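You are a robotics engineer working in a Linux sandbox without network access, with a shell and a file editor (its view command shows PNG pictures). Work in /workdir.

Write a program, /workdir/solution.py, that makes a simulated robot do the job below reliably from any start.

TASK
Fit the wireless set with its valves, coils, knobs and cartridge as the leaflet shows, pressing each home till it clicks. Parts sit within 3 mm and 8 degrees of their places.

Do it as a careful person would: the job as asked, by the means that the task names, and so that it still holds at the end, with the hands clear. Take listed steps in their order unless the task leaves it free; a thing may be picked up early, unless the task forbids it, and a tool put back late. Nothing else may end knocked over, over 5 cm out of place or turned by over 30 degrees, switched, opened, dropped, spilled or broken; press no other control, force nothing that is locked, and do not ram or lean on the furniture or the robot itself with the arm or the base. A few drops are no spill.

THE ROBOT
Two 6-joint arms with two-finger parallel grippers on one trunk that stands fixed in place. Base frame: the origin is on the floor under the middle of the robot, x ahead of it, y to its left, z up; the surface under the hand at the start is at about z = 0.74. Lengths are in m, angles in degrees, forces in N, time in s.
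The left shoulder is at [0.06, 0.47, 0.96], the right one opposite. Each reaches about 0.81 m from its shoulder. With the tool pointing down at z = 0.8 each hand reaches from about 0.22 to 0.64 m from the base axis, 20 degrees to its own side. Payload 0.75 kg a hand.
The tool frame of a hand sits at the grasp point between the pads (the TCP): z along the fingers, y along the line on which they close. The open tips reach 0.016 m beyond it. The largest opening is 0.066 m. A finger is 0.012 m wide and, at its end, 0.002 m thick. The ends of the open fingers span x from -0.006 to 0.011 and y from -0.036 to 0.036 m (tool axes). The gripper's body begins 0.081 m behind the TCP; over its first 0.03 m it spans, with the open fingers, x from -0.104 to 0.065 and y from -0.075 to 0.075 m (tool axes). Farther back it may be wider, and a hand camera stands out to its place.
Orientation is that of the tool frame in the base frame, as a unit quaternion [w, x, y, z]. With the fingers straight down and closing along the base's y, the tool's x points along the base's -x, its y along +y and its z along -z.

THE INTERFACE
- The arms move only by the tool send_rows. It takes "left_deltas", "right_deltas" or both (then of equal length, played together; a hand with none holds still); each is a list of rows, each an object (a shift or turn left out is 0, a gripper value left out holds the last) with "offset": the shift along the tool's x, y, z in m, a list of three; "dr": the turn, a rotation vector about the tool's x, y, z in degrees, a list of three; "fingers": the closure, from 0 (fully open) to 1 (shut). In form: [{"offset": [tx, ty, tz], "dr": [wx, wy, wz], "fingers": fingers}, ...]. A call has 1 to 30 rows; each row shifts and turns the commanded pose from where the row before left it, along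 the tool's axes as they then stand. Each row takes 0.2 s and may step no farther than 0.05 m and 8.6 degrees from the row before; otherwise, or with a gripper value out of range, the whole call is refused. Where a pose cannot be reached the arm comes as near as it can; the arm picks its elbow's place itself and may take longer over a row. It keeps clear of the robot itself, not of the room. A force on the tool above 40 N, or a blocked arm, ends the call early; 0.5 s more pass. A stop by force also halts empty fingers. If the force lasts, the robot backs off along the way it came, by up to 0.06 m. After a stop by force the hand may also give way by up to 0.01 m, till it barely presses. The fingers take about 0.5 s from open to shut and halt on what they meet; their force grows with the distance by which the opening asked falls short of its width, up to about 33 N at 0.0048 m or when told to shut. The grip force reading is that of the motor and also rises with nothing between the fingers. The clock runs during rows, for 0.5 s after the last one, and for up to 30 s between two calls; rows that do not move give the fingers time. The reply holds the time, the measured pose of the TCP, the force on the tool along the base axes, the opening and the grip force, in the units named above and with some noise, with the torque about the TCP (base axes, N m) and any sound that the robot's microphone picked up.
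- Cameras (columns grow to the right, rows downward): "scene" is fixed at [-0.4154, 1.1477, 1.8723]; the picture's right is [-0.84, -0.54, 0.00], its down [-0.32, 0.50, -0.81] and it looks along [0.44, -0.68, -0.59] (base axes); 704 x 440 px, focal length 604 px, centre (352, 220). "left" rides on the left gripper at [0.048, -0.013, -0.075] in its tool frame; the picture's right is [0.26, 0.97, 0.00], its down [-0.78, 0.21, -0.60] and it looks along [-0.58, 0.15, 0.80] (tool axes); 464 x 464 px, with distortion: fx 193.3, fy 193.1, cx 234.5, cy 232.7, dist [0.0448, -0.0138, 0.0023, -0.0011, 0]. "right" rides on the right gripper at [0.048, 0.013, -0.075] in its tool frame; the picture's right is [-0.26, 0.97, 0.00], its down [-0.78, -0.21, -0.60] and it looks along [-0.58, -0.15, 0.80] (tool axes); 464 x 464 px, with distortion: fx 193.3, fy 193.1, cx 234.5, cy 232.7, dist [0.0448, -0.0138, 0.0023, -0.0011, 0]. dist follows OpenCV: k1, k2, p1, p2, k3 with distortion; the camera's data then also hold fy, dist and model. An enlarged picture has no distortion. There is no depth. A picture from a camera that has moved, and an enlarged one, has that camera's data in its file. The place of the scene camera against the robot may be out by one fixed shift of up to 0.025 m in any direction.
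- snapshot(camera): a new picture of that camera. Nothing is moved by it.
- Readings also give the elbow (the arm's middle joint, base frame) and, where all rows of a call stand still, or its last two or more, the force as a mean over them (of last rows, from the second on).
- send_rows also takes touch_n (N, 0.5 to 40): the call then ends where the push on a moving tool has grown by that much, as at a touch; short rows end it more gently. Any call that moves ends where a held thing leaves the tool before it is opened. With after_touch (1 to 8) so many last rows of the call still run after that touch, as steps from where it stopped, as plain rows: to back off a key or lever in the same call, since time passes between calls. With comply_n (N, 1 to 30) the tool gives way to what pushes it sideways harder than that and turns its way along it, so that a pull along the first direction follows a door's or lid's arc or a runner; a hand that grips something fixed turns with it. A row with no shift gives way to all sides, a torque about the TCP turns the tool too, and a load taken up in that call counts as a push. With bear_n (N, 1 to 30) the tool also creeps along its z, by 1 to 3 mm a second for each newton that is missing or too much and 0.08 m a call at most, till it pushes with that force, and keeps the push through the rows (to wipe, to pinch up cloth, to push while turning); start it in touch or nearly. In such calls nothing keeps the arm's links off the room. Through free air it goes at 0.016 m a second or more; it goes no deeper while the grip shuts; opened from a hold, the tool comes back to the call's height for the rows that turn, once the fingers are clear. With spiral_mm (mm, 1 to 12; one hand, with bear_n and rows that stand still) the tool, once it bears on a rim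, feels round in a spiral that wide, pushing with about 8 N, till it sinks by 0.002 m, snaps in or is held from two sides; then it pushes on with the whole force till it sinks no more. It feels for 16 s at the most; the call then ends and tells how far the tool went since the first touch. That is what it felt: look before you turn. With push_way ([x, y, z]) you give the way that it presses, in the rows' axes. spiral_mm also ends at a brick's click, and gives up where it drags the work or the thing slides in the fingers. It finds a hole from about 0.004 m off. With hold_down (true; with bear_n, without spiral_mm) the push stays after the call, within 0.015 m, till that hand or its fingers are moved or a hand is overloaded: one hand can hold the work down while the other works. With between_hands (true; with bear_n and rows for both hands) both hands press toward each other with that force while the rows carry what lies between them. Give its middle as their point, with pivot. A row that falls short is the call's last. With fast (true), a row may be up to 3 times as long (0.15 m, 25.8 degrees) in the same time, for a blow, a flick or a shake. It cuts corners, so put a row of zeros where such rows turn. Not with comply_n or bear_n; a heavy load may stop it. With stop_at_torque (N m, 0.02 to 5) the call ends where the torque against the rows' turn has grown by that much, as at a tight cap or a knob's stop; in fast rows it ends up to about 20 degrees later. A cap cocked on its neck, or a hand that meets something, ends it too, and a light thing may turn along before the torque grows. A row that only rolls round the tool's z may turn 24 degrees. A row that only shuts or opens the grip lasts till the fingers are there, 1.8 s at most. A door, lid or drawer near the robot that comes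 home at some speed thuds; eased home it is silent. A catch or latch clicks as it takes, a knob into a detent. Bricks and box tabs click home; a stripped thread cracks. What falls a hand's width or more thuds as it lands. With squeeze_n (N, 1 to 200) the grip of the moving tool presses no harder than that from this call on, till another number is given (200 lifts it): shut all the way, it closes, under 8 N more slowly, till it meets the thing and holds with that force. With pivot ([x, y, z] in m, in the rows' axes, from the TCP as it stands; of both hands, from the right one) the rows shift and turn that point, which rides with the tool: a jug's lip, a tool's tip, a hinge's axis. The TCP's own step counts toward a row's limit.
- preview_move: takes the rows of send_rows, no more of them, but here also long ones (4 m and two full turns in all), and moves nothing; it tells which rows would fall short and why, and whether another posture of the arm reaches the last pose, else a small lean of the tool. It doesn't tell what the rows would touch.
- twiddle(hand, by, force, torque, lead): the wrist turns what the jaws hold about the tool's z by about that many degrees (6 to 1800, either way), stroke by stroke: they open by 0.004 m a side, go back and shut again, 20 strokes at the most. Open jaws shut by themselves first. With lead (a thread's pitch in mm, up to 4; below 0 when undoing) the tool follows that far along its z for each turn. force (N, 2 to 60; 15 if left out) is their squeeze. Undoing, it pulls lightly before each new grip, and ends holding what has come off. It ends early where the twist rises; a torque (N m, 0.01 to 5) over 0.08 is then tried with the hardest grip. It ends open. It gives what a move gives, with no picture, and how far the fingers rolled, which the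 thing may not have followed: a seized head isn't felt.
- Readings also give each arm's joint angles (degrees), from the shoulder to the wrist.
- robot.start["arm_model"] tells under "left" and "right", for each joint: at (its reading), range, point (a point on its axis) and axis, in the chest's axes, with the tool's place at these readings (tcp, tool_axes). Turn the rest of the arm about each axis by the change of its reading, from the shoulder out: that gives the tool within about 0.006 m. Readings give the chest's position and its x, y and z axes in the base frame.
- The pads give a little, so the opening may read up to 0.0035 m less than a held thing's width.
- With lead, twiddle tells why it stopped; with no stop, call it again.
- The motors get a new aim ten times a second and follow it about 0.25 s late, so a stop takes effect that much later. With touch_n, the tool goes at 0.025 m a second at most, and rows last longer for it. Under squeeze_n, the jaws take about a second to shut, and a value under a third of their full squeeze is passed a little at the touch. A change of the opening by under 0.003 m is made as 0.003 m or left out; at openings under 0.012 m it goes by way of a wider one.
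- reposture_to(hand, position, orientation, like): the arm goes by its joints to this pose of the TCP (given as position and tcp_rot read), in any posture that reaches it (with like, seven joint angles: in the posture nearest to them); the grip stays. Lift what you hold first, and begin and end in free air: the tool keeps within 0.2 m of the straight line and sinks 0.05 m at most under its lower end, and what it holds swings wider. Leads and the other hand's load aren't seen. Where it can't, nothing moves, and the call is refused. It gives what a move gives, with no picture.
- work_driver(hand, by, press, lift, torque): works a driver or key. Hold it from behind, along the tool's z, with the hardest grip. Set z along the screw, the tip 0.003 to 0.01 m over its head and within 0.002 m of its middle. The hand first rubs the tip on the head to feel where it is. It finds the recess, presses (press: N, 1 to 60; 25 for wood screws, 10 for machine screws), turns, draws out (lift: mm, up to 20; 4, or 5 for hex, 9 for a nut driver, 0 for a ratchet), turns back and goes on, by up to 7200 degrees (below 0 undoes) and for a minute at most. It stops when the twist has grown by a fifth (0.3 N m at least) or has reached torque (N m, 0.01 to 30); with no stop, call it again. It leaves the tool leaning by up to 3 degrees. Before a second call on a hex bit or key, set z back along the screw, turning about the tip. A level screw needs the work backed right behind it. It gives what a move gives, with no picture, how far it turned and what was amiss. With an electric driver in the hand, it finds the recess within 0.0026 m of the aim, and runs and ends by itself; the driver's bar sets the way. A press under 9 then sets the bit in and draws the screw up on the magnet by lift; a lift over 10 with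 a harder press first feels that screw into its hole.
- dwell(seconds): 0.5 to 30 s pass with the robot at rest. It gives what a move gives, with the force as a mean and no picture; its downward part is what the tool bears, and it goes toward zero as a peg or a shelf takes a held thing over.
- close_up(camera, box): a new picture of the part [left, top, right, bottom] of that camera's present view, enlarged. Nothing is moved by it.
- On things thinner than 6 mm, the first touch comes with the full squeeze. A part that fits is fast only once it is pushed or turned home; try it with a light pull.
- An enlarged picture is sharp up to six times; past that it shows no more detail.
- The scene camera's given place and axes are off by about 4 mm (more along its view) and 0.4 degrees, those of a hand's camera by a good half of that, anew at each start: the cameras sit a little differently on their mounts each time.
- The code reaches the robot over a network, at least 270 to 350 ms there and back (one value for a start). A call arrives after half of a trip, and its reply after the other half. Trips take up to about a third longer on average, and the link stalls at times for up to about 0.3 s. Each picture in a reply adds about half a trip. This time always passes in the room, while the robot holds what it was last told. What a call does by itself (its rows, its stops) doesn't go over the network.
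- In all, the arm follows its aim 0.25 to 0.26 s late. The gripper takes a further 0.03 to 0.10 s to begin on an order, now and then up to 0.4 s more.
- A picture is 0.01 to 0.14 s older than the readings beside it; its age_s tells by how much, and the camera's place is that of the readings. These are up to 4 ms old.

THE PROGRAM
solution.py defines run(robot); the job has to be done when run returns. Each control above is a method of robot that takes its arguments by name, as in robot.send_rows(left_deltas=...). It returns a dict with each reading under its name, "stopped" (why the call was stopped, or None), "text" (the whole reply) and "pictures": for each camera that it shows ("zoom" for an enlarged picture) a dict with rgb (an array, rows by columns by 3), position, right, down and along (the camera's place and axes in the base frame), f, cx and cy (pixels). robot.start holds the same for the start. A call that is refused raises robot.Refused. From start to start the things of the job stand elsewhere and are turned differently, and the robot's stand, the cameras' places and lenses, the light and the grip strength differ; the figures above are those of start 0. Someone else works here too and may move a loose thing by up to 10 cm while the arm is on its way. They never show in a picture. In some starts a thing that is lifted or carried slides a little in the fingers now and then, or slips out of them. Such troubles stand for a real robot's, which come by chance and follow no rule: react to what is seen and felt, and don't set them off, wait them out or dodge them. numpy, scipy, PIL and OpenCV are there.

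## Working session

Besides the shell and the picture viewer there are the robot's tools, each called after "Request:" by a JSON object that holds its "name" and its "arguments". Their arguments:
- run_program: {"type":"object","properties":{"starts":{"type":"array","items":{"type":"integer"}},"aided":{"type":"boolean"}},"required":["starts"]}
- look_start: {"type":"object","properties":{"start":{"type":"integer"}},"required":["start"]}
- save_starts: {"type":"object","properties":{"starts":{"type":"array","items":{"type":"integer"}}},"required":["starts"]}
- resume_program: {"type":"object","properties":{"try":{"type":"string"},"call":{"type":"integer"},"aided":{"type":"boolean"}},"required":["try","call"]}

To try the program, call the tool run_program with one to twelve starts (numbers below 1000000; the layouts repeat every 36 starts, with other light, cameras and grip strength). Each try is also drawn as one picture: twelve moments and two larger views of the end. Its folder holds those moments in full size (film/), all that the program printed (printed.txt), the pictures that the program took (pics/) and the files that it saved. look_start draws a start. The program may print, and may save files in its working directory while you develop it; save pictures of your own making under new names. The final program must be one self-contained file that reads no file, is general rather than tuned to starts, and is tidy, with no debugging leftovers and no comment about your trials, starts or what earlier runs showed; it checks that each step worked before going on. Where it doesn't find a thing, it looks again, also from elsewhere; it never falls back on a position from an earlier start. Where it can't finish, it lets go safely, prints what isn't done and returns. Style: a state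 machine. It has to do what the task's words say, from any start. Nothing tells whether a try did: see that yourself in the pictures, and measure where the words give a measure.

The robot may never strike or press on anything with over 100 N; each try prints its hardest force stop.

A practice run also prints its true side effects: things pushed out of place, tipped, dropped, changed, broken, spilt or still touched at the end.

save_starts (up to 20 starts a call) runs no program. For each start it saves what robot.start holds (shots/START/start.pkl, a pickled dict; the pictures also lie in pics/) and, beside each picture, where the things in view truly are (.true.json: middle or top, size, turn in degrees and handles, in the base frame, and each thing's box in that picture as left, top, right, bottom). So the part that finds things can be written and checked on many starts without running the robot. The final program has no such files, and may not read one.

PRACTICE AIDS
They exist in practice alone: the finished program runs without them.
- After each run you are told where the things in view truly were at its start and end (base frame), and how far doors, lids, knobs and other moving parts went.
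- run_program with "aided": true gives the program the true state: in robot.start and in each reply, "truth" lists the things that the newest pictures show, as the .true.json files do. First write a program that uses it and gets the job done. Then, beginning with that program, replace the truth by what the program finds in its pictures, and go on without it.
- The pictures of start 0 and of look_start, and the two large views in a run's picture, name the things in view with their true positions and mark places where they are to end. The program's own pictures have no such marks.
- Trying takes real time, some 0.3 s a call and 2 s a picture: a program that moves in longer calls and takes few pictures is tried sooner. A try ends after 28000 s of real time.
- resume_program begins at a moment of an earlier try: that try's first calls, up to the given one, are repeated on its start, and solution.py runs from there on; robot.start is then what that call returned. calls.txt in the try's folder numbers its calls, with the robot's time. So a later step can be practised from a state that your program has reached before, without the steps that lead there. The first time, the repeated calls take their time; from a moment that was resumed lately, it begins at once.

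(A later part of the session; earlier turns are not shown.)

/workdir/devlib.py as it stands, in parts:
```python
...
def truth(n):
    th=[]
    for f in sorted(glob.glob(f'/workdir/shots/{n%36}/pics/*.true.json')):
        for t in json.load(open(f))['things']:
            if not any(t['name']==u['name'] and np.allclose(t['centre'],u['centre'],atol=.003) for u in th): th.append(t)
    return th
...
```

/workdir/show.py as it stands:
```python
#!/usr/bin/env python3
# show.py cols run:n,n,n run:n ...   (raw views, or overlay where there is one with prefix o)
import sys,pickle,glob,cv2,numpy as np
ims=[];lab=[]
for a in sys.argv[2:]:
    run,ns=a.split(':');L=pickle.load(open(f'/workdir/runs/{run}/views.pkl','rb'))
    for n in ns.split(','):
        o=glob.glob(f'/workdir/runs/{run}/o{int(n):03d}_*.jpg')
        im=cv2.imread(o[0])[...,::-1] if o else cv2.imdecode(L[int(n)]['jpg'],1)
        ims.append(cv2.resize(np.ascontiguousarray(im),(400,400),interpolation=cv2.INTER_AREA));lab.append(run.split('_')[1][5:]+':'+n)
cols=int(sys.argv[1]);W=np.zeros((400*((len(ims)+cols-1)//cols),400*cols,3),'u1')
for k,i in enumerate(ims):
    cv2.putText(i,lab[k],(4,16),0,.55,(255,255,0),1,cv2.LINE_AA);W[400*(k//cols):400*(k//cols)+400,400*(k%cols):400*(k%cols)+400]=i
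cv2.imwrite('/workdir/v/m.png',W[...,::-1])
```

```bash
cd /workdir; cat src/f_plan.py
```

```text
# ---------------------------------------------------------------- planning

FINGER_BALLS = [(a * x, b * y, z, r, b) for a in (-1, 1) for b in (-1, 1) for x, y, z, r in
                [(4, 1, 14, 2), (5, 2, 9, 3), (6, 3, 3, 4), (8, 6, -10, 6), (13, 8, -25, 8), (18, 13, -45, 12), (18, 15, -65, 14)]]
BODY_BALLS = ([(x, y, -93, 13, 0) for x in (-10, 10) for y in (-64, -35, 0, 35, 64)]
              + [(x, y, z, 14, 0) for x, z in ((-64, -122), (-92, -118), (-98, -130), (-72, -138)) for y in (-13, 13)]
              + [(54, y, -83, 16, 0) for y in (-10, 10)] + [(-6, 0, -125, 32, 0), (0, 0, -160, 38, 0), (0, 0, -200, 38, 0)])
HAND_BALLS = np.array(FINGER_BALLS + BODY_BALLS, float) * (MM, MM, MM, MM, 0.5)
STAND = [slab((-800, 185), (-1000, 1000), (500, 847))] + [drum(90, (500, 1020), (60, y)) for y in (-470, 470)]
FINGERTIPS = np.array([0, 0, 16 * MM])
HOVER = 55 * MM
TRANSFER_COST, DRAG_COST = 2.0, 2.5


class Room:
    """The things and walls that the arm has to keep clear of."""

    def __init__(self, bodies, bounds):
        self.bounds = bounds
        self.solids = [(inverse(T @ where), half, radius) for kind, T in bodies for where, half, radius in kind.bulk]
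        self.solids += [(inverse(where), half, radius) for where, half, radius in STAND]

    def gaps(self, points):
        """Distances from points to the nearest thing or wall, up to 0.1 m."""
        flat = points.reshape(-1, 3)
        gap = np.minimum(np.minimum(self.bounds[1] - flat[:, 0], flat[:, 1] - self.bounds[2]), 0.1)
        for back, half, radius in self.solids:
            over = np.abs(apply(back, flat)) - half
            near = np.flatnonzero(np.maximum(np.maximum(over[:, 0], over[:, 1]), over[:, 2]) < 0.1 + radius)
            over = over[near]
            side = norm(np.maximum(over[:, :2], 0)) + np.minimum(over[:, :2].max(1), 0) - radius
            over = np.stack([side, over[:, 2]], 1)
            gap[near] = np.minimum(gap[near], norm(np.maximum(over, 0)) + np.minimum(over.max(1), 0))
        return gap.reshape(points.shape[:-1])

    def clearance(self, arm, q, width, load=np.zeros((0, 4))):
        """The least gap round the arm at each set of joint angles; the fingertips may come near what is below."""
        T, elbow, wrist, _ = links(arm.shoulder, q)
        balls = np.vstack([HAND_BALLS[:, :4], load])
        points = np.concatenate([apply(T, balls[:, :3]), np.linspace(wrist, elbow, 5, axis=1)[:, 1:]], 1)
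        points[:, :len(HAND_BALLS)] += HAND_BALLS[:, 4:] * (T[:, :3, 1] * np.reshape(width, (-1, 1)))[:, None]
        radii = np.r_[balls[:, 3], 0.035, 0.035, 0.04, 0.05]
        points[..., 2] += 5 * MM * (radii < 5 * MM)
        return (np.minimum(self.gaps(points), points[..., 2] - TABLE_Z + 1 * MM) - radii).min(1)

    def cost(self, arm, grips, width, way, lengths):
        """What speaks against reaching each of these tool poses along its way; infinite where it cannot be done."""
        q = solve(arm.shoulder, moved(grips[..., None, :, :], way[..., None, :] * np.array(lengths)[:, None]))
        margin = joint_margin(q - arm.errors[:6]).min(-1)
        usable = ((margin > 0) & (grips[..., 2, 2] < -0.15)
                  & (np.nan_to_num(np.abs(np.diff(q, axis=-2))).max((-1, -2)) < 40 * DEG))
        widths = np.repeat(np.broadcast_to(np.minimum(width, OPEN), usable.shape)[usable], len(lengths))
        gap = [self.clearance(arm, *batch) for batch in zip(batches(q[usable].reshape(-1, 6), 1500), batches(widths, 1500))]
        gap = np.concatenate(gap).reshape(-1, len(lengths)).min(1)
        cost = np.full(usable.shape, np.inf)
        cost[usable] = (np.where(gap > -6 * MM, np.clip(1 - gap / (9 * MM), 0, None) ** 2 * 4, np.inf)
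                        + np.clip(1 - margin[usable] / (15 * DEG), 0, None) ** 2)
        for T in arm.mishaps:
            cost += (norm(grips[..., :3, 3] - T[:3, 3]) < 0.08) & (likeness_of_turns(grips, T) > np.cos(18 * DEG))
        return cost

    def route(self, arm, goal, width, load=np.zeros((0, 4))):
        """Joint angles by which the arm gets to the goal, lifted on the way as far as is needed."""
        lifts = np.array([(0, a, b, 0, 0, 0) for a, b in ((0, 0), (-8, 5), (-16, 10), (-28, 20), (-45, 35))]) * DEG
        paths = np.array([(arm.q, arm.q + a, goal + b, goal) for a in lifts for b in lifts])
        paths[:, 1:3, 1:3] = np.clip(paths[:, 1:3, 1:3], (-55 * DEG, 0), (np.pi, Q_HIGH[2]))
        q = np.concatenate([np.linspace(paths[:, k], paths[:, k + 1], count, axis=1)
                            for k, count in enumerate((5, 24, 5))], 1)
        gap = self.clearance(arm, q.reshape(-1, 6), width, load).reshape(q.shape[:2])
        steps = np.abs(np.diff(q, axis=1)).max(-1)
        risk = np.sum(np.clip(1 - gap[:, 1:] / (45 * MM), 0, None) ** 3 * (steps + 0.01), 1)
        return paths[np.argmin(100 * risk + steps.sum(1))][1:]


def way_up(grips):
    """The way that leads up from a grip without either finger crossing what is between them."""
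    return unit(UP - grips[..., 2, 1:2] * grips[..., :3, 1])


def pick_costs(room, arm, kind, T):
    """For each grip, the cost of taking a part at this pose so, and the opening to come with."""
    grips, widths = T @ kind.grips, kind.widths
    way = way_up(grips)
    roomy, tight = (room.cost(arm, grips, widths + 2 * slack, way, (0, 12 * MM, 30 * MM, HOVER)) for slack in (9 * MM, 4 * MM))
    cost = np.minimum(roomy, tight + 1) + 3 * grips[..., 2, 1] ** 2
    for side in (-1, 1):
        tips = apply(kind.grips, FINGERTIPS) + side * (widths[:, None] / 2 + 4 * MM) * kind.grips[..., :3, 1]
        above = tips + HOVER * way @ T[:3, :3]
        cost[kind.shape.first_hit(above.reshape(-1, 3), tips.reshape(-1, 3))[0].reshape(cost.shape) < 1] = np.inf
    return cost, np.minimum(widths + 2 * np.where(roomy <= tight + 1, 9 * MM, 4 * MM), OPEN)


def spot_costs(room, arm, grips, width):
    """The cost of taking or leaving a part with these tool poses."""
    return room.cost(arm, grips, width + 20 * MM, way_up(grips), (0, HOVER)) + 3 * grips[..., 2, 1] ** 2


def steepening(ways, angles):
    """Turns that tip these directions towards straight down, by these angles at most."""
    angles = np.clip(angles, 0, np.arccos(np.clip(-ways[..., 2], -1, 1)))
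    vectors = unit(np.cross(ways, -UP)) * angles[..., None]
    return Rotation.from_rotvec(vectors.reshape(-1, 3)).as_matrix().reshape(angles.shape + (3, 3))


def touching(R, point):
    """Tool poses with these turns and the fingertips at this point."""
    return pose(R, point - R @ FINGERTIPS)


def drag_path(arm, T, way):
    """Tool poses that draw the fingertips along this way; the tool stands up as it comes nearer."""
    tips = apply(T, FINGERTIPS)[..., None, :] + np.linspace(0, way, 5)
    reach = norm((tips - arm.shoulder)[..., :2])
    return touching(steepening(T[..., None, :3, 2], (reach[..., :1] - reach) * 130 * DEG) @ T[..., None, :3, :3], tips)


def releases(room, arm, kind, spots, grip, width):
    """Tool poses that leave a part on these spots, aslant where the tool would lean too far, and their costs."""
    way = (spots @ grip)[:, :3, 2]
    slant = np.clip(np.arccos(np.clip(-way[:, 2], -1, 1)) - 55 * DEG, 0, None)
    goals = moved(kind.resting(steepening(way, slant) @ spots[:, :3, :3]), apply(spots, kind.middle) * (1, 1, 0)) @ grip
    tight = np.clip(1 - room.gaps(apply(spots, kind.balls[:, :3])).min(1) / 0.05, 0, None)
    return goals, spot_costs(room, arm, goals, width) + (slant / (30 * DEG)) ** 2 + 3 * tight ** 2


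def seat_costs(room, arm, grips, width, place):
    """The cost of pressing with these tool poses: the shoulder needs room to push, and the camera has to see the place."""
    cost = room.cost(arm, grips, width + 12 * MM, UP, (0, 20 * MM, HOVER))
    usable = np.isfinite(cost)
    shoulder = solve(arm.shoulder, grips[usable])[:, 1] - arm.errors[1]
    eyes = (grips[usable] @ arm.mount)[:, None, None, :3, 3] + box((0,), (0,), (0.015, 0.05))[:, None]
    lines = np.linspace(eyes, place[:3, 3] + box((-0.012, 0.012), (-0.012, 0.012), (0.005,)), 12)[1:-1]
    cost[usable] += np.clip((shoulder - 59 * DEG) / (4 * DEG), 0, None) ** 2 + 4 * (room.gaps(lines) < 0).any(0).mean((1, 2))
    return cost


class Move:
    """One part to be taken by one arm, either to its seat or to a spot from which it can be taken better."""

    def __init__(self, cost, thing, arm, index, opening, seat, spot=None):
        self.cost, self.thing, self.arm, self.opening, self.seat, self.spot = cost, thing, arm, opening, seat, spot
        self.grip, self.width = thing.kind.grips[index], thing.kind.widths[index[1]]
        self.tries, self.setbacks, self.rethought = 0, 0, 0
        self.bias, self.drift = np.zeros(3), np.zeros(3)
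        self.radio, self.entered = None, False


class Drag:
    """A part to be drawn along the table by the fingertips, from the tool pose goal and by the shift way."""

    def __init__(self, cost, thing, arm, goal, way):
        self.cost, self.thing, self.arm, self.way = cost, thing, arm, way
        self.touch = moved(goal, -thing.middle)


class Planner:
    """Chooses the next move of a step so that all its parts can still be fitted."""

    def __init__(self, scene, arms, things, seats):
        self.scene, self.arms, self.things, self.seats = scene, arms, things, seats
        self.picks, self.seatings = {thing: self.picking(thing, scene.room(without=thing)) for thing in things}, {}
        self.late_picks = {thing: self.picking(thing, scene.room(without=things, filled=seats))
                           for thing in things if len(things) > 1}

    def picking(self, thing, room):
        """For each arm, the costs and openings of all grips."""
        return np.array([pick_costs(room, arm, thing.kind, thing.T) for arm in self.arms])

    def seating(self, seat, filled=frozenset()):
        """For each arm and grip, the cost at this seat once the filled ones are taken."""
        if (seat, filled) not in self.seatings:
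            room, kind, place = self.scene.room(without=self.things, filled=filled), seat.kind, self.scene.place_of(seat)
            costs, fit = np.full((len(self.arms), 1, len(kind.costs)), np.inf), np.isfinite(kind.costs)
            costs[:, 0, fit] = [seat_costs(room, arm, place @ kind.grips[:, fit], kind.widths[fit], place).min(0) for arm in self.arms]
            self.seatings[seat, filled] = costs + kind.costs
        return self.seatings[seat, filled]

    def sequence(self, things, filled=frozenset()):
        """The least cost of fitting these things, and the first thing and seat of that order."""
        options = [(0.0 if not things or len(filled) == len(self.seats) else 1e4, None, None)]
        for thing in things:
            for seat in self.seats:
                if seat.kind is thing.kind and seat not in filled:
                    pick = (self.late_picks if filled else self.picks)[thing][:, 0]
                    cost = (self.seating(seat, filled) + np.minimum(pick, pick.min() + TRANSFER_COST)).min()
                    rest = self.sequence([t for t in things if t is not thing], filled | {seat})[0]
                    options.append((min(cost, 30) * (1 - 0.02 * len(things)) + rest, thing, seat))
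        return min(options, key=lambda option: option[0])

    def next_move(self, begun=None):
        """The best move; grips like that of a move already begun are preferred."""
        _, thing, seat = self.sequence(self.things)
        pick, opening = self.picks[thing][:, 0], self.picks[thing][:, 1]
        if begun:
            turn = likeness_of_turns(thing.T @ thing.kind.grips, begun.arm.tool)
            change = np.array([np.minimum(1 - turn, 0.1) * 8 if arm is begun.arm else np.ones_like(turn) for arm in self.arms])
            pick += change * (1 + 3 * begun.rethought)
        total = pick + self.seating(seat)
        best = np.unravel_index(total.argmin(), total.shape)
        moves = [Move(total[best], thing, self.arms[best[0]], best[1:], opening[best], seat)]
        if total[best] > pick.min() + self.seating(seat).min() + TRANSFER_COST:
            moves += self.transfers(thing, seat)
        if pick.min() > DRAG_COST and not begun:
            moves += self.drags(thing, TRANSFER_COST + self.seating(seat).min())
        move = min(moves, key=lambda move: move.cost)
        if not np.isfinite(move.cost):
            raise Trouble(f"no way to fit the {thing.kind.name}")
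        move.rethought = begun.rethought + 1 if begun else 0
        return move

    def transfers(self, thing, seat):
        """Moves that lay the thing down where a grip that suits the seat can take it."""
        kind, room = thing.kind, self.scene.room(without=thing)
        spots = self.scene.free_spots(room, kind)
        seating, onward = self.seating(seat)[:, 0], np.full(len(spots), np.inf)
        for arm, costs in zip(self.arms, seating):
            for g in np.argsort(costs)[:5]:
                grips = spots[:, None] @ kind.grips[:, g]
                top = grips[np.arange(len(spots)), np.argmin(grips[..., 2, 2] + np.abs(grips[..., 2, 1]), 1)]
                askew = pose(turns(2, (-8, 8))[:, None] @ top[:, :3, :3], top[:, :3, 3])
                onward = np.minimum(onward, costs[g] + spot_costs(room, arm, askew, kind.widths[g]).max(0))
        pick, opening = self.picks[thing][:, 0], self.picks[thing][:, 1]
        spots, onward, moves = spots[onward < 20], onward[onward < 20], []
        for a, arm in enumerate(self.arms):
            for g in np.argsort(pick[a].min(0))[:12]:
                best = a, pick[a, :, g].argmin(), g
                if np.isfinite(pick[best]) and len(spots):
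                    grip = kind.grips[best[1:]]
                    turned = spots @ kind.symmetry[np.argmin((spots[0] @ kind.symmetry @ grip)[:, 2, 2].round(2))]
                    total = (onward + releases(room, arm, kind, turned, grip, kind.widths[g])[1]
                             + 0.5 * norm(spots[:, :3, 3] - thing.T[:3, 3]))
                    moves.append(Move(TRANSFER_COST + pick[best] + total.min(), thing, arm, best[1:], opening[best], seat,
                                      turned[total.argmin()]))
        return moves

    @staticmethod
    def touches(room, arm, point):
        """The best tool poses with the fingertips at this point, or short of it if need be, and by how much."""
        nudges = combined(*(turns(axis, (-6, -2, 2, 6)) for axis in range(3)))
        for short in np.array([0, 4, 8, 12, 16]) * MM:
            R, tip = combined(pointing((0, 15, 27, 35, 42, 47, 52)), all_round(24)), point + short * unit(arm.shoulder - point)
            coarse = R[np.argsort(room.cost(arm, touching(R, tip), 0, UP, (0, 20 * MM, HOVER)))[:30]]
            R = np.vstack([coarse, combined(coarse, nudges)])
            costs = room.cost(arm, touching(R, tip), 0, UP, (0, 20 * MM, HOVER))
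            if costs.min() < 3 + short / (2 * MM):
                break
        return touching(np.vstack([coarse, R[np.argsort(costs)[:20]]]), tip), short

    def drags(self, thing, onward):
        """Moves that draw the thing to where the fingers can get round it; what rolls is taken from behind, with twice the stroke."""
        room, kind, outline, moves = self.scene.room(without=thing), thing.kind, apply(thing.T, thing.kind.shape.corners[::5]), []
        point, height, _, rolls = kind.handle
        tip, axis = apply(thing.T, point) + height * UP, unit(thing.T[:3, kind.axis] * (1, 1, 0))
        if outline[:, 2].max() > tip[2] + 12 * MM:
            return []
        starts = [self.touches(room, arm, tip) for arm in self.arms]
        for way in (all_round(18)[:, None, 0] * np.array([0.024 if rolls else 0.035, 0.07, 0.11, 0.17])[:, None]).reshape(-1, 3):
            gaps = room.gaps(outline + np.linspace(0, way, 9)[:, None]).min(1)
            if gaps.min() < min(gaps[0], 6 * MM) - 1 * MM or gaps[-1] < 8 * MM or not self.scene.on_table(outline + way, 0.02):
                continue
            after = min(pick_costs(room, arm, kind, moved(thing.T, way))[0].min() for arm in self.arms)
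            rolling = (way - axis * (axis @ way)) * rolls
            behind = -0.72 * height * rolling / norm(way)
            behind[2] = np.sqrt(height ** 2 - behind @ behind) - height
            for arm, (goals, short) in zip(self.arms, starts):
                goals = moved(goals, behind)
                costs = room.cost(arm, drag_path(arm, goals, way + rolling), 0, UP, (0, 20 * MM)).max(1)
                effort = DRAG_COST + (short / (5 * MM)) ** 2 + 8 * norm(way) + 40 * norm(way - 0.6 * rolling) * rolls
                moves.append(Drag(effort + costs.min() + after + onward, thing, arm, goals[costs.argmin()], way + rolling))
        return moves


def cheapest(arms, goals, costs_for):
    """The arm and the one of these tool poses that cost least."""
    costs = np.array([costs_for(arm) for arm in arms])
    which, index = np.unravel_index(costs.argmin(), costs.shape)
    return (arms[which], goals[index]) if np.isfinite(costs.min()) else (None, None)


def pointing(leans):
    """Turns of the tool that lean by these angles, all round."""
    return combined(turns(2, range(0, 360, 15)), [leaning(lean) for lean in leans])


def lookout(scene, arms, point, variant):
    """An arm and tool pose from which the camera sees a point; the variants look from different sides."""
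    R, room = pointing((0, 15, 30, 45)), scene.room()
    goals = np.concatenate([pose(R, point - distance * R[:, :, 2]) for distance in (0.15, 0.2, 0.26)])
    wish = unit(rot(2, 2.1 * variant)[0] * 0.5 * (variant > 0) - UP)
    return cheapest(arms, goals, lambda arm: room.cost(arm, goals, OPEN, UP, (-0.07, 0, 0.02)) + norm(goals[:, :3, 2] - wish)
                    + norm(goals[:, :3, 3] - point) + 0.1 * np.nan_to_num(norm(solve(arm.shoulder, goals) - PARKED)))


def push_pose(scene, arms, seat):
    """An arm and tool pose whose fingertips rest on top of the part in this seat."""
    R, place, kind = pointing((0, 10, 20, 30, 40, 50, 60)), scene.place_of(seat), seat.kind
    goals, room = place @ touching(R, kind.top), scene.room(without=seat.thing)
    askew = 1 + R[:, 2, 2] + (2 * R[:, 0, 1] ** 2 if kind is CARTRIDGE else 0)
    arm, goal = cheapest(arms, goals, lambda arm: seat_costs(room, arm, goals, 0, place) + 3 * askew)
    if not arm:
        raise Trouble(f"no way to push the {kind.name}")
    return arm, goal


def lay_pose(scene, arm, thing, move):
    """The tool pose at which to let go of the held part."""
    room = scene.room(without=thing)
    spots = scene.free_spots(room, thing.kind) if move.spot is None else move.spot[None]
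    spots = (spots[:, None] @ thing.kind.symmetry).reshape(-1, 4, 4)
    goals, costs = releases(room, arm, thing.kind, spots, inverse(thing.local), move.width)
    if not np.isfinite(costs).any():
        move.spot = None
        raise Trouble(f"no place to put the {thing.kind.name}")
    return goals[np.argmin(costs + norm(goals[:, :3, 3] - thing.middle))]
```

```bash
cd /workdir; cat src/a_geom.py src/d_arm.py src/zdev.py
```

```text
import re

import cv2
import numpy as np
from scipy import ndimage
from scipy.optimize import least_squares
from scipy.spatial import ConvexHull
from scipy.spatial.transform import Rotation

MM = 0.001
DEG = np.pi / 180
TABLE_Z = 0.74
UP = np.array([0.0, 0.0, 1.0])


# ---------------------------------------------------------------- poses

def rot(axis, angle):
    """Turn(s) about the x, y or z axis (0, 1, 2)."""
    angle = np.asarray(angle, float)
    i, j = (axis + 1) % 3, (axis + 2) % 3
    R = np.zeros(angle.shape + (3, 3))
    R[..., axis, axis] = 1
    R[..., i, i] = R[..., j, j] = np.cos(angle)
    R[..., j, i] = np.sin(angle)
    R[..., i, j] = -np.sin(angle)
    return R


def pose(R=np.eye(3), p=(0, 0, 0)):
    R, p = np.asarray(R, float), np.asarray(p, float)
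    T = np.zeros(np.broadcast_shapes(R.shape[:-2], p.shape[:-1]) + (4, 4))
    T[..., :3, :3], T[..., :3, 3], T[..., 3, 3] = R, p, 1
    return T


def shift(x=0.0, y=0.0, z=0.0):
    return pose(p=(x, y, z))


def moved(T, by):
    """The pose shifted along the axes it is given in."""
    return pose(T[..., :3, :3], T[..., :3, 3] + by)


def inverse(T):
    R = np.swapaxes(T[..., :3, :3], -1, -2)
    return pose(R, -(R @ T[..., :3, 3:])[..., 0])


def apply(T, points):
    return np.asarray(points, float) @ np.swapaxes(T[..., :3, :3], -1, -2) + (
        T[..., None, :3, 3] if np.ndim(points) > 1 else T[..., :3, 3])


def from_step(step):
    """Pose from six numbers: a shift and a rotation vector."""
    return pose(Rotation.from_rotvec(step[..., 3:]).as_matrix(), step[..., :3])


def to_step(T):
    return np.concatenate([T[..., :3, 3], Rotation.from_matrix(T[..., :3, :3]).as_rotvec()], -1)


def between(A, B, parts):
    """Poses on the straight way from A to B, at the given fractions."""
    return A @ from_step(np.outer(parts, to_step(inverse(A) @ B)))


def norm(v):
    return np.linalg.norm(v, axis=-1)


def unit(v):
    return v / np.maximum(norm(v), 1e-12)[..., None]


def heading(v):
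    return np.arctan2(v[..., 1], v[..., 0])


def likeness_of_turns(A, B):
    """The cosine of the angle between the turns of two poses."""
    return (np.sum(A[..., :3, :3] * B[..., :3, :3], (-1, -2)) - 1) / 2


def batches(items, size):
    return np.split(items, range(size, len(items), size))


# ---------------------------------------------------------------- kinematics

UPPER_ARM = np.array([0.05955, 0.0, 0.3])
FOREARM, HAND = 0.3, 0.1997
LINK_TO_TOOL = np.array([[0.0, 0, 1], [0, 1, 0], [-1, 0, 0]])
Q_LOW = np.array([-150, -95, 24, -168, 12, -168]) * DEG
Q_HIGH = np.array([150, 69, 152, 168, 118, 168]) * DEG


def links(shoulder, q):
    """Tool pose, elbow, wrist and the six joint axes for joint angles q."""
    R, axes = np.eye(3), []
    for n, (axis, zero) in enumerate(zip((2, 1, 1, 0, 1, 0), (0, 0, -np.pi / 2, 0, 0, 0))):
        R = R @ rot(axis, q[..., n] + zero)
        axes.append(R[..., axis])
        if n == 1:
            elbow = shoulder + R @ UPPER_ARM
    wrist = elbow + FOREARM * axes[3]
    return pose(R @ LINK_TO_TOOL, wrist + HAND * axes[5]), elbow, wrist, np.stack(axes, -2)


def forward(shoulder, q):
    return links(shoulder, q)[0]


def solve(shoulder, T):
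    """Joint angles (elbow up, wrist bent forward) for tool poses; NaN where out of reach."""
    w = T[..., :3, 3] - HAND * T[..., :3, 2] - shoulder
    upper, kink = norm(UPPER_ARM), np.arctan2(UPPER_ARM[0], UPPER_ARM[2])
    with np.errstate(invalid="ignore"):
        bend = np.arccos((norm(w) ** 2 - upper ** 2 - FOREARM ** 2) / (2 * upper * FOREARM))
    q0, q2 = heading(w), bend + kink
    q1 = (np.arctan2(norm(w[..., :2]), w[..., 2]) - kink
          - np.arctan2(FOREARM * np.sin(bend), upper + FOREARM * np.cos(bend)))
    M = np.swapaxes(rot(2, q0) @ rot(1, q1 + q2 - np.pi / 2), -1, -2) @ T[..., :3, :3] @ LINK_TO_TOOL.T
    return np.stack([q0, q1, q2, np.arctan2(M[..., 1, 0], -M[..., 2, 0]),
                     np.arccos(np.clip(M[..., 0, 0], -1, 1)), np.arctan2(M[..., 0, 1], M[..., 0, 2])], -1)


def joint_margin(q):
    """Angle to the nearest joint limit; negative beyond a limit or out of reach."""
    return np.nan_to_num(np.minimum(q - Q_LOW, Q_HIGH - q).min(-1), nan=-1.0)



# ---------------------------------------------------------------- one arm

class Trouble(Exception):
    """A step did not work; the state machine looks again and retries."""


OPEN = 66 * MM
ROW_TIME = 0.2
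FAST, SLOW, CREEP = 0.16, 0.06, 0.015
SAG = np.array([0, -0.6, -0.7, 0, -0.3, 0]) * DEG
FRICTION = np.array([0.22, 0.58, 0.37, 0.11, 0.08, 0.2]) * DEG
STIFFNESS = np.array([55, 265, 227, 70, 90, 10.4])
HARD_LOW = np.array([-170, -100, 15, -174, 6, -174]) * DEG
HARD_HIGH = np.array([170, 69.5, 175, 174, 125, 174]) * DEG


class Arm:
    """Moves by joint angles. q are true angles: the readings plus the errors that calibration has found."""

    def __init__(self, robot, side):
        sign = 1 if side == "right" else -1
        self.robot, self.side = robot, side
        self.shoulder = np.array([0.06, -0.47 * sign, 0.96])
        self.signs = np.array([sign, 1, 1, sign, 1, sign])
        self.nominal_mount = pose(rot(2, (90 + 14.85 * sign) * DEG) @ rot(0, -36.65 * DEG),
                                  np.array([47.7, 12.7 * sign, -75]) * MM)
        self.errors = np.zeros(12)
        self.clicked, self.pops, self.mishaps = False, [], []
        self.note(robot.start)
        self.aim = self.read + SAG
        self.trail, self.halted = self.aim[None], False

    def note(self, reply):
        """Take the readings over; the position refines the rounded joint angles."""
        q = np.delete(reply[self.side + "_joint angles"], 2) * DEG * self.signs
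        J = self.jacobian(q)[:3]
        miss = reply[self.side + "_position"] - forward(self.shoulder, q)[:3, 3]
        self.read = q + J.T @ np.linalg.solve(J @ J.T + 0.01 * np.eye(3), miss)
        self.width, self.time = reply[self.side + "_width"], reply["time"]
        self.force = np.array(reply.get(self.side + "_mean force", reply[self.side + "_wrist_force"]))

    def jacobian(self, q, point=None):
        T, elbow, wrist, axes = links(self.shoulder, q)
        pivots = np.array([self.shoulder, self.shoulder, elbow, wrist, wrist, wrist])
        return np.c_[np.cross(axes, (T[:3, 3] if point is None else point) - pivots), axes].T

    @property
    def q(self):
        return self.read + self.errors[:6]

    @property
    def tool(self):
        return forward(self.shoulder, self.q)

    @property
    def mount(self):
        return self.nominal_mount @ from_step(self.errors[6:])

    def camera(self, read, errors):
        return forward(self.shoulder, read + errors[:6]) @ self.nominal_mount @ from_step(errors[6:])

    def call(self, control, **arguments):
        try:
            reply = control(**arguments)
        except self.robot.Refused as refusal:
            raise Trouble(f"a call was refused: {refusal}") from None
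        for line in reply["text"].splitlines():
            for sound in re.findall("snap|click|pop", line) if line.startswith("heard") else ():
                self.clicked = sound != "pop"
                self.pops += [self.tool[:3, 3]] * (sound == "pop")
        return reply

    def send(self, rows, **options):
        reply = self.call(self.robot.send_rows, **{self.side + "_deltas": rows}, **options)
        self.note(reply)
        reason = reply["stopped"] or "out of reach" in reply["text"] and "out of reach"
        if reason:
            self.aim, self.halted = self.read.copy(), "left the tool" not in reason
            raise Trouble(f"the {self.side} arm was stopped: {reason}")

    def rows_between(self, first, second):
        """The steps of the tool between joint aims, and how many rows each of them needs."""
        steps = to_step(inverse(forward(self.shoulder, first)) @ forward(self.shoulder, second))
        return steps, 1 + np.maximum(norm(steps[..., :3]) / 0.045, norm(steps[..., 3:]) / (7.5 * DEG)).astype(int)

    def play(self, aims):
        """One row for each set of joint aims, or more where one would be too long."""
        aims = np.vstack([self.aim, np.clip(aims, HARD_LOW, HARD_HIGH)])
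        counts = self.rows_between(aims[:-1], aims[1:])[1]
        aims = np.concatenate([np.linspace(a, b, count + 1)[1:] for a, b, count in zip(aims, aims[1:], counts)])
        for batch in batches(aims, 30):
            steps = self.rows_between(np.vstack([self.aim, batch[:-1]]), batch)[0]
            self.trail = np.vstack([self.trail[-200:], batch])
            self.send([{"offset": step[:3].tolist(), "dr": (step[3:] / DEG).tolist()} for step in steps])
            self.aim = batch[-1]

    def retreat(self):
        """After a stop, go back the way that the arm came, in one bold step."""
        steps, counts = self.rows_between(self.read, self.trail)
        back = np.argmin(norm(steps * np.repeat([1, 0.3], 3)))
        while back > 0 and counts[back - 1] == 1:
            back -= 1
        self.halted, aim, self.trail = False, self.trail[back], self.trail[:back + 1]
        self.play([aim, aim])

    def glide(self, path, speed=FAST):
        """Follow a path of joint angles from here, leading each joint by its sag and friction."""
        corners = np.vstack([self.q, path])
        fine = np.concatenate([np.linspace(a, b, 20, endpoint=False) for a, b in zip(corners, corners[1:])]
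                              + [corners[-1:]])
        poses = forward(self.shoulder, fine)
        steps = to_step(inverse(poses[:-1]) @ poses[1:])
        turn = np.maximum(norm(steps[:, 3:]), np.abs(np.diff(fine, axis=0)).max(1))
        rows = np.r_[0, np.cumsum(np.maximum(norm(steps[:, :3]), turn * 0.28) / (speed * ROW_TIME) + 1e-9)]
        count = int(np.ceil(rows[-1]))
        marks = np.r_[0, 0.4, np.arange(1, count), count - 0.4, count] * rows[-1] / count
        points = np.stack([np.interp(marks, rows, angles) for angles in fine.T], 1)
        way = np.diff(points, axis=0)
        way = np.clip(way / np.maximum(0.1 * np.abs(way).max(1, keepdims=True), 1e-9), -1, 1)
        aims = points[1:] - self.errors[:6] + SAG + FRICTION * way
        self.play(np.vstack([aims, aims[-1]]))
        self.learn(way[-1] * (np.abs(way[-1]) == 1) * (np.abs(corners[-1] - corners[-2]) > 2 * FRICTION))

    def learn(self, way):
        """Correct the record of the aim: a joint that has just turned this way trails it by its sag and friction."""
        trail = self.aim - self.read - SAG
        error = trail - np.where(way != 0, way * FRICTION, np.clip(trail, -FRICTION, FRICTION))
        self.aim = self.aim - error / max(1, norm(self.jacobian(self.aim)[:3] @ error) / (12 * MM))

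    def steer(self, point, goal, free=True):
        """Shift a point of the hand (tool frame) to the goal.

        The commanded turn stays as it is, since the motors follow pure shifts best; friction is allowed for.
        """
        start, here = self.read.copy(), apply(self.tool, point)
        J, spread = self.jacobian(self.q, here)[:3], np.linalg.inv(self.jacobian(self.aim))[:, :3]
        by = np.zeros(3)
        for _ in range(150):
            pull = self.aim + spread @ by - SAG - start
            turn = pull - np.clip(pull, -FRICTION, FRICTION)
            by += 0.5 * (goal - here - J @ turn)
        rows = int(np.ceil(norm(goal - here) / (SLOW * ROW_TIME)))
        aims = solve(self.shoulder, moved(forward(self.shoulder, self.aim), np.outer(np.arange(1, rows + 1) / rows, by)))
        if not np.isfinite(aims).all() or norm(by) > norm(goal - here) + 0.03:
            raise Trouble(f"the {self.side} arm cannot reach there")
        self.play(np.vstack([aims, aims[-1]]))
        if free:
            self.learn(np.sign(turn) * ((self.read - start) * np.sign(turn) > 0.06 * DEG))
        return apply(self.tool, point) - goal

    def slant(self):
        """A sideways part for a descent, such that all big joints keep turning and their friction is known."""
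        sides = 0.35 * rot(2, np.arange(0, 360, 10) * DEG)[:, 0]
        rates = (UP + sides) @ np.linalg.inv(self.jacobian(self.q))[:3, :3].T
        return sides[np.argmax(np.min(np.abs(rates) * (1, 1, 0.7), 1))]

    def turns_for(self, point, step):
        """The joint turns that shift a point of the hand and turn the hand by this small step (base axes)."""
        weights = np.repeat([1, 0.2], 3)
        J = self.jacobian(self.q, apply(self.tool, point)) * weights[:, None]
        return np.linalg.solve(J.T @ J + 0.01 ** 2 * np.eye(6), J.T @ (step * weights))

    def give(self, q, point, force):
        """How far the joints' aims have to lead for a point of the hand to push down with this force."""
        return self.jacobian(q, apply(forward(self.shoulder, q), point))[:3].T @ (-force * UP) / STIFFNESS

    def press(self, point, force, keep=None):
        """Push straight down at a point of the hand, which keeps the turn and plumb line that it has in the pose keep.

        Each joint's aim leads by its share of the force; only the shoulder is driven past its friction.
        """
        keep, give = self.tool if keep is None else keep, self.give(self.q, point, force)
        astray = np.r_[(apply(keep, point) - apply(self.tool, point)) * (1, 1, 0), to_step(keep @ inverse(self.tool))[3:]]
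        aim = (self.read + self.turns_for(point, astray) + SAG + give
               + np.clip(give, -FRICTION, FRICTION) * (np.arange(6) == 1))
        self.play(np.vstack([np.linspace(self.aim, aim, 4)[1:], aim, aim]))

    def draw(self, point, path, force):
        """Follow these tool poses while a point of the hand presses down."""
        self.glide([q + self.give(q, point, force) for q in self.joints_for(path)], 2 * CREEP)

    def bear_down(self, point, most, way, aside=0):
        """Press ever harder, leaning that far aside, till something clicks or the point has sunk that far."""
        start, keep = apply(self.tool, point), moved(self.tool, aside)
        for force in range(7, most + 1, 3):
            if self.clicked or apply(self.tool, point)[2] < start[2] - way:
                break
            self.press(point, force, keep)
            say('      press', force, (apply(self.tool, point) - start) / MM, self.force, mm(inverse(keep) @ self.tool)[3:])
        self.press(point, 1, keep)

    def ease_off(self, height):
        """Stop pressing and go straight up."""
        self.press(np.zeros(3), 0)
        self.steer(np.zeros(3), self.tool[:3, 3] + height * UP)

    def rise(self, height):
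        """Go up, or as much up as the joints allow."""
        self.glide([self.q + self.turns_for(np.zeros(3), np.r_[height * UP, 0, 0, 0])], SLOW)

    def joints_for(self, T):
        q = solve(self.shoulder, T)
        if not np.all(np.abs(np.clip(q - self.errors[:6], HARD_LOW, HARD_HIGH) - q + self.errors[:6]) < 1.5 * DEG):
            raise Trouble(f"the {self.side} arm cannot reach there")
        return q

    def straight(self, T, speed=SLOW):
        self.glide(self.joints_for(between(self.tool, T, np.linspace(0, 1, 7)[1:])), speed)

    def grip(self, width, **options):
        self.send([{"fingers": float(np.clip(1 - width / OPEN, 0, 1))}], **options)

    def look(self, at=None, size=0.0):
        """The camera's whole view, or an enlarged one of that size round a point."""
        camera, frame = self.camera(self.read, self.errors), np.array([0, 0, 464, 464])
        if at is not None:
            spot = apply(inverse(camera), at)
            half = np.clip(193 * size / 2 / max(spot[2], 0.03), 39, 232)
            middle = np.clip(232 + 193 * spot[:2] / max(spot[2], 0.03), half, 464 - half)
            frame = np.r_[middle - half, middle + half].round()
        view = View(self.call(self.robot.close_up, camera=self.side, box=[int(n) for n in frame])["pictures"]["zoom"])
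        view.T, view.arm, view.read, view.width = camera, self, self.read.copy(), self.width
        return view


class Calibration:
    """The arms' joint and camera errors and the set's place, from all sightings of the set."""

    ARM_DOUBT = np.r_[np.array([1.5, 1.5, 1.5, 3, 2, 3]) * DEG, [2 * MM] * 3, [0.25 * DEG] * 3]
    MODEL_DOUBT = np.r_[[0.8 * MM] * 3, [0.2 * DEG] * 3]

    def __init__(self, arms):
        self.arms, self.sightings, self.places = arms, [], []

    @staticmethod
    def standing(place):
        return pose(rot(2, place[..., 2]), place * (1, 1, 0) + TABLE_Z * UP)

    @property
    def T(self):
        return self.standing(self.places[-1])

    def count(self, arm):
        """How often this arm has seen the set."""
        return sum(self.arms[sighting[0]] is arm for sighting in self.sightings)

    def add(self, view, fit, set_moved):
        if set_moved or not self.places:
            self.places.append(np.r_[fit.T[:2, 3], heading(fit.T[:3, 0])])
        camera = inverse(fit.T) @ view.T
        R, p = camera[:3, :3], camera[:3, 3]
        carry = np.block([[R, np.cross(p, R.T).T], [np.zeros((3, 3)), R]]) * self.MODEL_DOUBT
        whiten = np.linalg.inv(np.linalg.cholesky(np.linalg.inv(fit.stiffness) + carry @ carry.T))
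        self.sightings.append((self.arms.index(view.arm), len(self.places) - 1, view.read, inverse(camera), whiten))
        which, place, read, seen, whiten = (np.array(column) for column in zip(*self.sightings))

        def residuals(x):
            errors = x[:24].reshape(2, 12)
            cameras = np.stack([arm.camera(read, e) for arm, e in zip(self.arms, errors)])[which, np.arange(len(read))]
            miss = to_step(inverse(self.standing(x[24:].reshape(-1, 3)[place])) @ cameras @ seen)
            miss = (whiten @ miss[..., None])[..., 0]
            miss /= (1 + (norm(miss)[:, None] / 5) ** 2) ** 0.3
            return np.r_[miss.ravel(), (errors / self.ARM_DOUBT).ravel()]

        x = least_squares(residuals, np.concatenate([arm.errors for arm in self.arms] + self.places),
                          x_scale=0.01, max_nfev=30).x
        self.arms[0].errors, self.arms[1].errors, self.places = x[:12], x[12:24], list(x[24:].reshape(-1, 3))


# ---- development hooks
import pickle, time, sys, traceback
np.set_printoptions(precision=1,suppress=True,linewidth=170)
LOG=[];T0=time.process_time()
def mm(T): s=to_step(T);return np.r_[s[:3]/MM,s[3:]/DEG]
def say(*a): print(*a,file=open('trace.txt','a'))
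_look=Arm.look
def look(self,at=None,size=0.0):
    v=_look(self,at,size);v.n=len(LOG);LOG.append(dict(side=self.side,read=v.read,errors=self.errors.copy(),width=v.width,T=v.T,f=v.f,centre=v.centre,jpg=cv2.imencode('.jpg',v.rgb,[1,96])[1]));return v
Arm.look=look
def overlay(name,view,pairs):
    LOG[view.n]['poses']=[T for _,T,_ in pairs]
    im=np.ascontiguousarray(view.rgb.copy())
    for shape,T,others in pairs:
        e=Edges(view,shape,T,others)
        if len(e.points)<2: continue
        at,sure=e.search(T,2.5)
        for a,b,s in zip(e.pixels(T),at,sure):
            x,y=np.rint(a).astype(int);im[max(y,0):y+1,max(x,0):x+2]=(0,255,255) if s>.3 and norm(a-b)<1.5 else (255,0,255)
    cv2.imwrite('o%03d_%s.jpg'%(view.n,name.replace(' ','')),im[...,::-1])
_measure=Scene.measure
def measure(self,arm,kind,guess,thing=None):
    v,f=_measure(self,arm,kind,guess,thing);LOG[v.n].update(kind=kind.name,guess=guess,fit=f.T,merit=merit(f),bodies=[(k.name,T) for k,T in self.bodies(thing)])
    say('  measure',v.n,kind.name,apply(f.T,kind.middle)/MM,'merit %.2f'%merit(f),'known' if thing else '');overlay(kind.name,v,[(kind.shape,f.T,self.others(v,thing))]);return v,f
Scene.measure=measure
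_cal=Scene.calibrate
def calibrate(self,views,fit):
    d=mm(inverse(self.calibration.T)@fit.T) if self.calibration.places else 0;_cal(self,views,fit);say('  calib',views[0].n,views[0].arm.side,'%.2f %d'%(fit.support,fit.count),d,views[0].arm.errors/np.r_[[DEG]*6,[MM]*3,[DEG]*3])
Scene.calibrate=calibrate
MOVES=[]
_call=Arm.call
def call(self,control,**k):
    r=_call(self,control,**k)
    extra=[l for l in r['text'].splitlines() if l.startswith(('heard','stopped')) or 'reach' in l]
    if extra: say('  reply',extra)
    return r
Arm.call=call
_note=Arm.note
def note(self,reply):
    _note(self,reply)
    if hasattr(self,'aim'):
        f=sys._getframe(2);names=[]
        while f and len(names)<4: names.append(f.f_code.co_name);f=f.f_back
        MOVES.append(dict(side=self.side,t=self.time,aim=self.aim.copy(),read=self.read.copy(),lead=SAG,force=self.force,width=self.width,names=names))
Arm.note=note
_run=run
def run(robot):
    try: _run(robot)
    except Exception: traceback.print_exc(file=sys.stdout)
    finally: pickle.dump(LOG,open('views.pkl','wb'));pickle.dump(MOVES,open('moves.pkl','wb'));say('cpu',time.process_time()-T0)
PLANS=[]
_pinit=Planner.__init__
def pinit(self,scene,arms,things,seats):
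    PLANS.append(dict(things=[(t.kind.name,t.T,scene.seats.index(t.seat) if t.seat else None) for t in scene.things],home=[s.home for s in scene.seats],bounds=scene.bounds.copy(),place=scene.calibration.places[-1],
        arms=[(a.errors.copy(),a.read.copy(),list(a.mishaps)) for a in arms],pick=[scene.things.index(t) for t in things],seats=[scene.seats.index(s) for s in seats]))
    pickle.dump(PLANS,open('plans.pkl','wb'));say('  planner',len(PLANS)-1);_pinit(self,scene,arms,things,seats)
Planner.__init__=pinit
```

```bash
cd /workdir; V=1 python3 fixtest.py 038_start9 038_start15 040_start28 040_start29 2>&1 | grep -v leaflet | grep -v rest; python3 - <<'E'
from devlib import *
for n in (9,15,28,29): print(n,[(t['name'],(np.array(t['centre'])*1000).round()) for t in truth(n) if 'block' in t['name'] or 'rest' in t['name']])
E
```

```text
    0 coil block [493. 143. 753.] 0.70 115
    0 coil block [497. 207. 752.] 0.42 44
    0 valve block [497. 113. 753.] 0.34 56
    0 valve block [500. 203. 754.] 0.07 9
    1 coil block [497. 158. 754.] 0.93 159
    1 coil block [493.  88. 754.] 0.49 54
    1 valve block [490. 129. 752.] 0.29 56
    1 valve block [505. 211. 753.] 0.10 32
    14 coil block [482.  85. 754.] 0.44 37
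    14 valve block [479. 126. 752.] 0.16 30
    14 valve block [485. 227. 752.] 0.10 23
    19 coil block [233. 335. 753.] 0.00 0
    19 valve block [440. 150. 752.] 0.00 0
    19 valve block [217. 296. 753.] 0.05 10
    24 coil block [193.  18. 753.] 0.02 2
    24 coil block [206.  84. 752.] 0.06 5
    24 valve block [201.  56. 753.] 0.00 0
    24 valve block [271.   5. 753.] 0.03 6
    31 valve block [472. 142. 753.] 0.28 51
    39 coil block [ 555. -447.  745.] 0.52 87
    39 coil block [ 563. -515.  744.] 0.65 66
    39 valve block [ 559. -478.  753.] 0.47 56
    39 valve block [ 549. -403.  755.] 0.32 50
    52 coil block [ 559. -446.  748.] 0.70 74
    52 coil block [ 545. -386.  753.] 0.16 22
    52 valve block [ 558. -477.  755.] 0.39 91
    52 valve block [ 551. -395.  753.] 0.16 33
    60 coil block [ 564. -203.  754.] 0.05 4
    60 valve block [ 574. -214.  752.] 0.14 34
038_start9    lea:(76 -13)/0.87          coi:7/0.93,613/0.70        val:--                     car:11/0.55                44
    0 coil block [545. 264. 755.] 0.69 64
    0 valve block [580. 297. 753.] 0.09 9
    0 valve block [551. 198. 754.] 0.13 31
    13 valve block [542. 235. 752.] 0.25 56
    13 valve block [542. 338. 752.] 0.19 29
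    23 coil block [547. 268. 751.] 0.89 147
    23 coil block [582. 233. 750.] 0.33 41
    23 valve block [552. 197. 752.] 0.06 12
    23 valve block [544. 301. 754.] 0.14 27
    29 valve block [540. 236. 752.] 0.25 28
    29 valve block [548. 322. 752.] 0.03 6
    33 coil block [282. 102. 755.] 0.06 6
    33 coil block [289. 183. 755.] 0.10 11
    33 valve block [300. 205. 754.] 0.08 13
    38 coil block [ 601. -383.  756.] 0.50 74
    38 valve block [ 604. -415.  752.] 0.61 85
    46 coil block [ 614. -384.  743.] 0.98 90
    46 coil block [ 594. -446.  752.] 0.52 63
    46 valve block [ 641. -338.  752.] 0.02 3
    55 coil block [ 239. -244.  752.] 0.01 1
    55 valve block [ 601. -415.  755.] 0.48 133
    55 valve block [ 621. -317.  754.] 0.29 56
    58 coil block [ 294. -187.  755.] 0.19 14
    58 coil block [ 288. -258.  753.] 0.01 1
    58 valve block [ 286. -176.  751.] 0.10 14
    58 valve block [ 260. -241.  756.] 0.06 7
038_start15   lea:(81 -1)/0.84           coi:5/0.89,651/0.98        val:--                     car:5/0.77                 36
    0 coil block [498. 158. 755.] 0.68 108
    0 coil block [505. 220. 754.] 0.53 43
    0 valve block [498. 188. 752.] 0.35 55
    0 valve block [489.  93. 752.] 0.21 29
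    1 coil block [501. 158. 753.] 0.93 151
    1 coil block [462. 198. 752.] 0.41 18
    1 valve block [504. 128. 753.] 0.24 56
    1 valve block [461. 187. 752.] 0.18 14
    11 valve block [491. 131. 752.] 0.25 56
    11 valve block [501. 232. 753.] 0.13 28
    16 coil block [456.  88. 752.] 0.01 1
    16 coil block [238. 349. 753.] 0.01 1
    16 valve block [463.  83. 753.] 0.01 2
    16 valve block [242. 300. 753.] 0.01 3
    24 coil block [230.  76. 753.] 0.00 0
    24 coil block [222.  13. 753.] 0.00 0
    24 valve block [231.  15. 752.] 0.05 11
    24 valve block [266. 106. 752.] 0.02 5
    33 coil block [495.  88. 753.] 0.93 65
    33 valve block [502. 130. 752.] 0.34 43
    39 coil block [ 496. -456.  753.] 0.34 55
    39 coil block [ 497. -410.  753.] 0.19 31
    39 valve block [ 490. -486.  754.] 0.99 259
    39 valve block [ 492. -411.  754.] 0.67 147
    52 coil block [ 496. -456.  744.] 1.00 96
    52 coil block [ 485. -523.  754.] 0.46 32
    52 valve block [ 491. -410.  755.] 0.50 83
    63 coil block [278. -27. 753.] 0.00 0
    63 coil block [ 307. -167.  753.] 0.03 2
    63 valve block [307.  69. 759.] 0.18 15
    63 valve block [ 321. -130.  753.] 0.04 6
040_start28   lea:10/0.89                coi:76/0.93,618/1.00       val:--                     car:4/0.85                 49
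    0 coil block [579. 165. 752.] 0.93 145
    0 coil block [583.  96. 755.] 0.54 57
    0 valve block [576. 134. 752.] 0.26 56
    0 valve block [568. 212. 753.] 0.15 23
    1 coil block [585.  96. 752.] 0.57 60
    1 valve block [576. 135. 753.] 0.29 57
    1 valve block [568. 222. 753.] 0.13 31
    10 coil block [584.  96. 753.] 0.57 68
    10 valve block [575. 135. 753.] 0.26 58
    10 valve block [567. 213. 754.] 0.17 37
    16 valve block [590. 207. 754.] 0.20 21
    16 valve block [237. 284. 752.] 0.08 12
    21 coil block [240.  97. 753.] 0.01 1
    21 coil block [248. 170. 753.] 0.00 0
    21 valve block [248. 175. 752.] 0.01 1
    21 valve block [233.  67. 752.] 0.03 6
    25 valve block [575. 135. 752.] 0.33 54
    33 coil block [ 640. -439.  744.] 0.57 92
    33 coil block [ 640. -501.  751.] 0.12 13
    33 valve block [ 636. -471.  755.] 0.33 72
    33 valve block [ 630. -369.  753.] 0.00 0
    44 coil block [ 256. -175.  752.] 0.01 1
    44 coil block [ 272. -110.  753.] 0.00 0
    44 valve block [ 635. -468.  757.] 0.49 140
    44 valve block [ 629. -369.  755.] 0.33 56
    49 coil block [ 302. -188.  757.] 0.06 5
    49 coil block [ 235. -218.  758.] 0.13 8
    49 valve block [ 274. -189.  756.] 0.05 7
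    49 valve block [ 365. -246.  755.] 0.03 6
040_start29   lea:(80 -8)/0.88           coi:5/0.93,605/0.57        val:--                     car:--                     44
9 [('coil block', array([495., 164., 752.])), ('cartridge rest', array([ 380., -446.,  746.])), ('valve block', array([ 562., -491.,  752.]))]
15 [('cartridge rest', array([ 430., -346.,  746.])), ('coil block', array([545., 264., 752.])), ('valve block', array([ 597., -418.,  752.]))]
28 [('cartridge rest', array([ 380., -446.,  746.])), ('coil block', array([491., 164., 752.])), ('valve block', array([ 490., -481.,  752.]))]
29 [('coil block', array([573., 164., 752.])), ('cartridge rest', array([ 430., -446.,  746.]))]
```

```bash
cd /workdir; python3 - <<'E'
from devlib import *
import json
for n in range(36):
    print(n,[(t['name'][:3],[round(x*1000) for x in t.get('size',[])],round(t.get('turn',t.get('turn_deg',0)))) for t in truth(n) if 'block' in t['name'] or 'rest' in t['name']])
print([t for t in truth(9) if 'block' in t['name']][0])
E
./show.py 4 038_start9:39,52 038_start15:38,46 040_start29:33,44 040_start28:39,52
```

```text
0 [('coi', [150, 80, 25], 0), ('car', [30, 50, 12], 0)]
1 [('car', [30, 50, 12], 0), ('val', [210, 70, 25], 0), ('coi', [150, 80, 25], 0)]
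2 [('coi', [150, 80, 25], 0), ('car', [30, 50, 12], 0)]
3 [('coi', [150, 80, 25], 0), ('car', [30, 50, 12], 0)]
4 [('coi', [150, 80, 25], 0), ('car', [30, 50, 12], 0), ('val', [210, 70, 25], 0)]
5 [('coi', [150, 80, 25], 0), ('car', [30, 50, 12], 0), ('val', [210, 70, 25], 0)]
6 [('car', [30, 50, 12], 0), ('val', [210, 70, 25], 0), ('coi', [150, 80, 25], 0)]
7 [('car', [30, 50, 12], 0), ('val', [210, 70, 25], 0), ('coi', [150, 80, 25], 0)]
8 [('coi', [150, 80, 25], 0), ('car', [30, 50, 12], 0), ('val', [210, 70, 25], 0)]
9 [('coi', [150, 80, 25], 0), ('car', [30, 50, 12], 0), ('val', [210, 70, 25], 0)]
10 [('car', [30, 50, 12], 0), ('val', [210, 70, 25], 0), ('coi', [150, 80, 25], 0)]
11 [('car', [30, 50, 12], 0), ('coi', [150, 80, 25], 0), ('val', [210, 70, 25], 0)]
12 [('car', [30, 50, 12], 0), ('val', [210, 70, 25], 0), ('coi', [150, 80, 25], 0)]
13 [('coi', [150, 80, 25], 0), ('car', [30, 50, 12], 0), ('val', [210, 70, 25], 0)]
14 [('val', [210, 70, 25], 0), ('car', [30, 50, 12], 0), ('coi', [150, 80, 25], 0)]
15 [('car', [30, 50, 12], 0), ('coi', [150, 80, 25], 0), ('val', [210, 70, 25], 0)]
16 [('car', [30, 50, 12], 0), ('coi', [150, 80, 25], 0), ('val', [210, 70, 25], 0)]
17 [('coi', [150, 80, 25], 0), ('car', [30, 50, 12], 0), ('val', [210, 70, 25], 0)]
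18 [('coi', [150, 80, 25], 0), ('car', [30, 50, 12], 0), ('val', [210, 70, 25], 0)]
19 [('car', [30, 50, 12], 0), ('val', [210, 70, 25], 0), ('coi', [150, 80, 25], 0)]
20 [('coi', [150, 80, 25], 0), ('car', [30, 50, 12], 0), ('val', [210, 70, 25], 0)]
21 [('coi', [150, 80, 25], 0), ('car', [30, 50, 12], 0)]
22 [('coi', [150, 80, 25], 0), ('car', [30, 50, 12], 0)]
23 [('car', [30, 50, 12], 0), ('val', [210, 70, 25], 0), ('coi', [150, 80, 25], 0)]
24 [('car', [30, 50, 12], 0), ('coi', [150, 80, 25], 0), ('val', [210, 70, 25], 0)]
25 [('coi', [150, 80, 25], 0), ('car', [30, 50, 12], 0), ('val', [210, 70, 25], 0)]
26 [('car', [30, 50, 12], 0), ('coi', [150, 80, 25], 0)]
27 [('car', [30, 50, 12], 0), ('val', [210, 70, 25], 0), ('coi', [150, 80, 25], 0)]
28 [('car', [30, 50, 12], 0), ('coi', [150, 80, 25], 0), ('val', [210, 70, 25], 0)]
29 [('coi', [150, 80, 25], 0), ('car', [30, 50, 12], 0)]
30 [('coi', [150, 80, 25], 0), ('car', [30, 50, 12], 0), ('val', [210, 70, 25], 0)]
31 [('car', [30, 50, 12], 0), ('val', [210, 70, 25], 0), ('coi', [150, 80, 25], 0)]
32 [('coi', [150, 80, 25], 0), ('car', [30, 50, 12], 0), ('val', [210, 70, 25], 0)]
33 [('car', [30, 50, 12], 0), ('val', [210, 70, 25], 0), ('coi', [150, 80, 25], 0)]
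34 [('car', [30, 50, 12], 0), ('val', [210, 70, 25], 0), ('coi', [150, 80, 25], 0)]
35 [('car', [30, 50, 12], 0), ('val', [210, 70, 25], 0), ('coi', [150, 80, 25], 0)]
{'name': 'coil block', 'centre': [0.495, 0.164, 0.752], 'size': [0.15, 0.08, 0.025], 'yaw': -90.0, 'tilt': 0, 'foot_top_z': [0.74, 0.765], 'box': [215, 204, 298, 262]}
```

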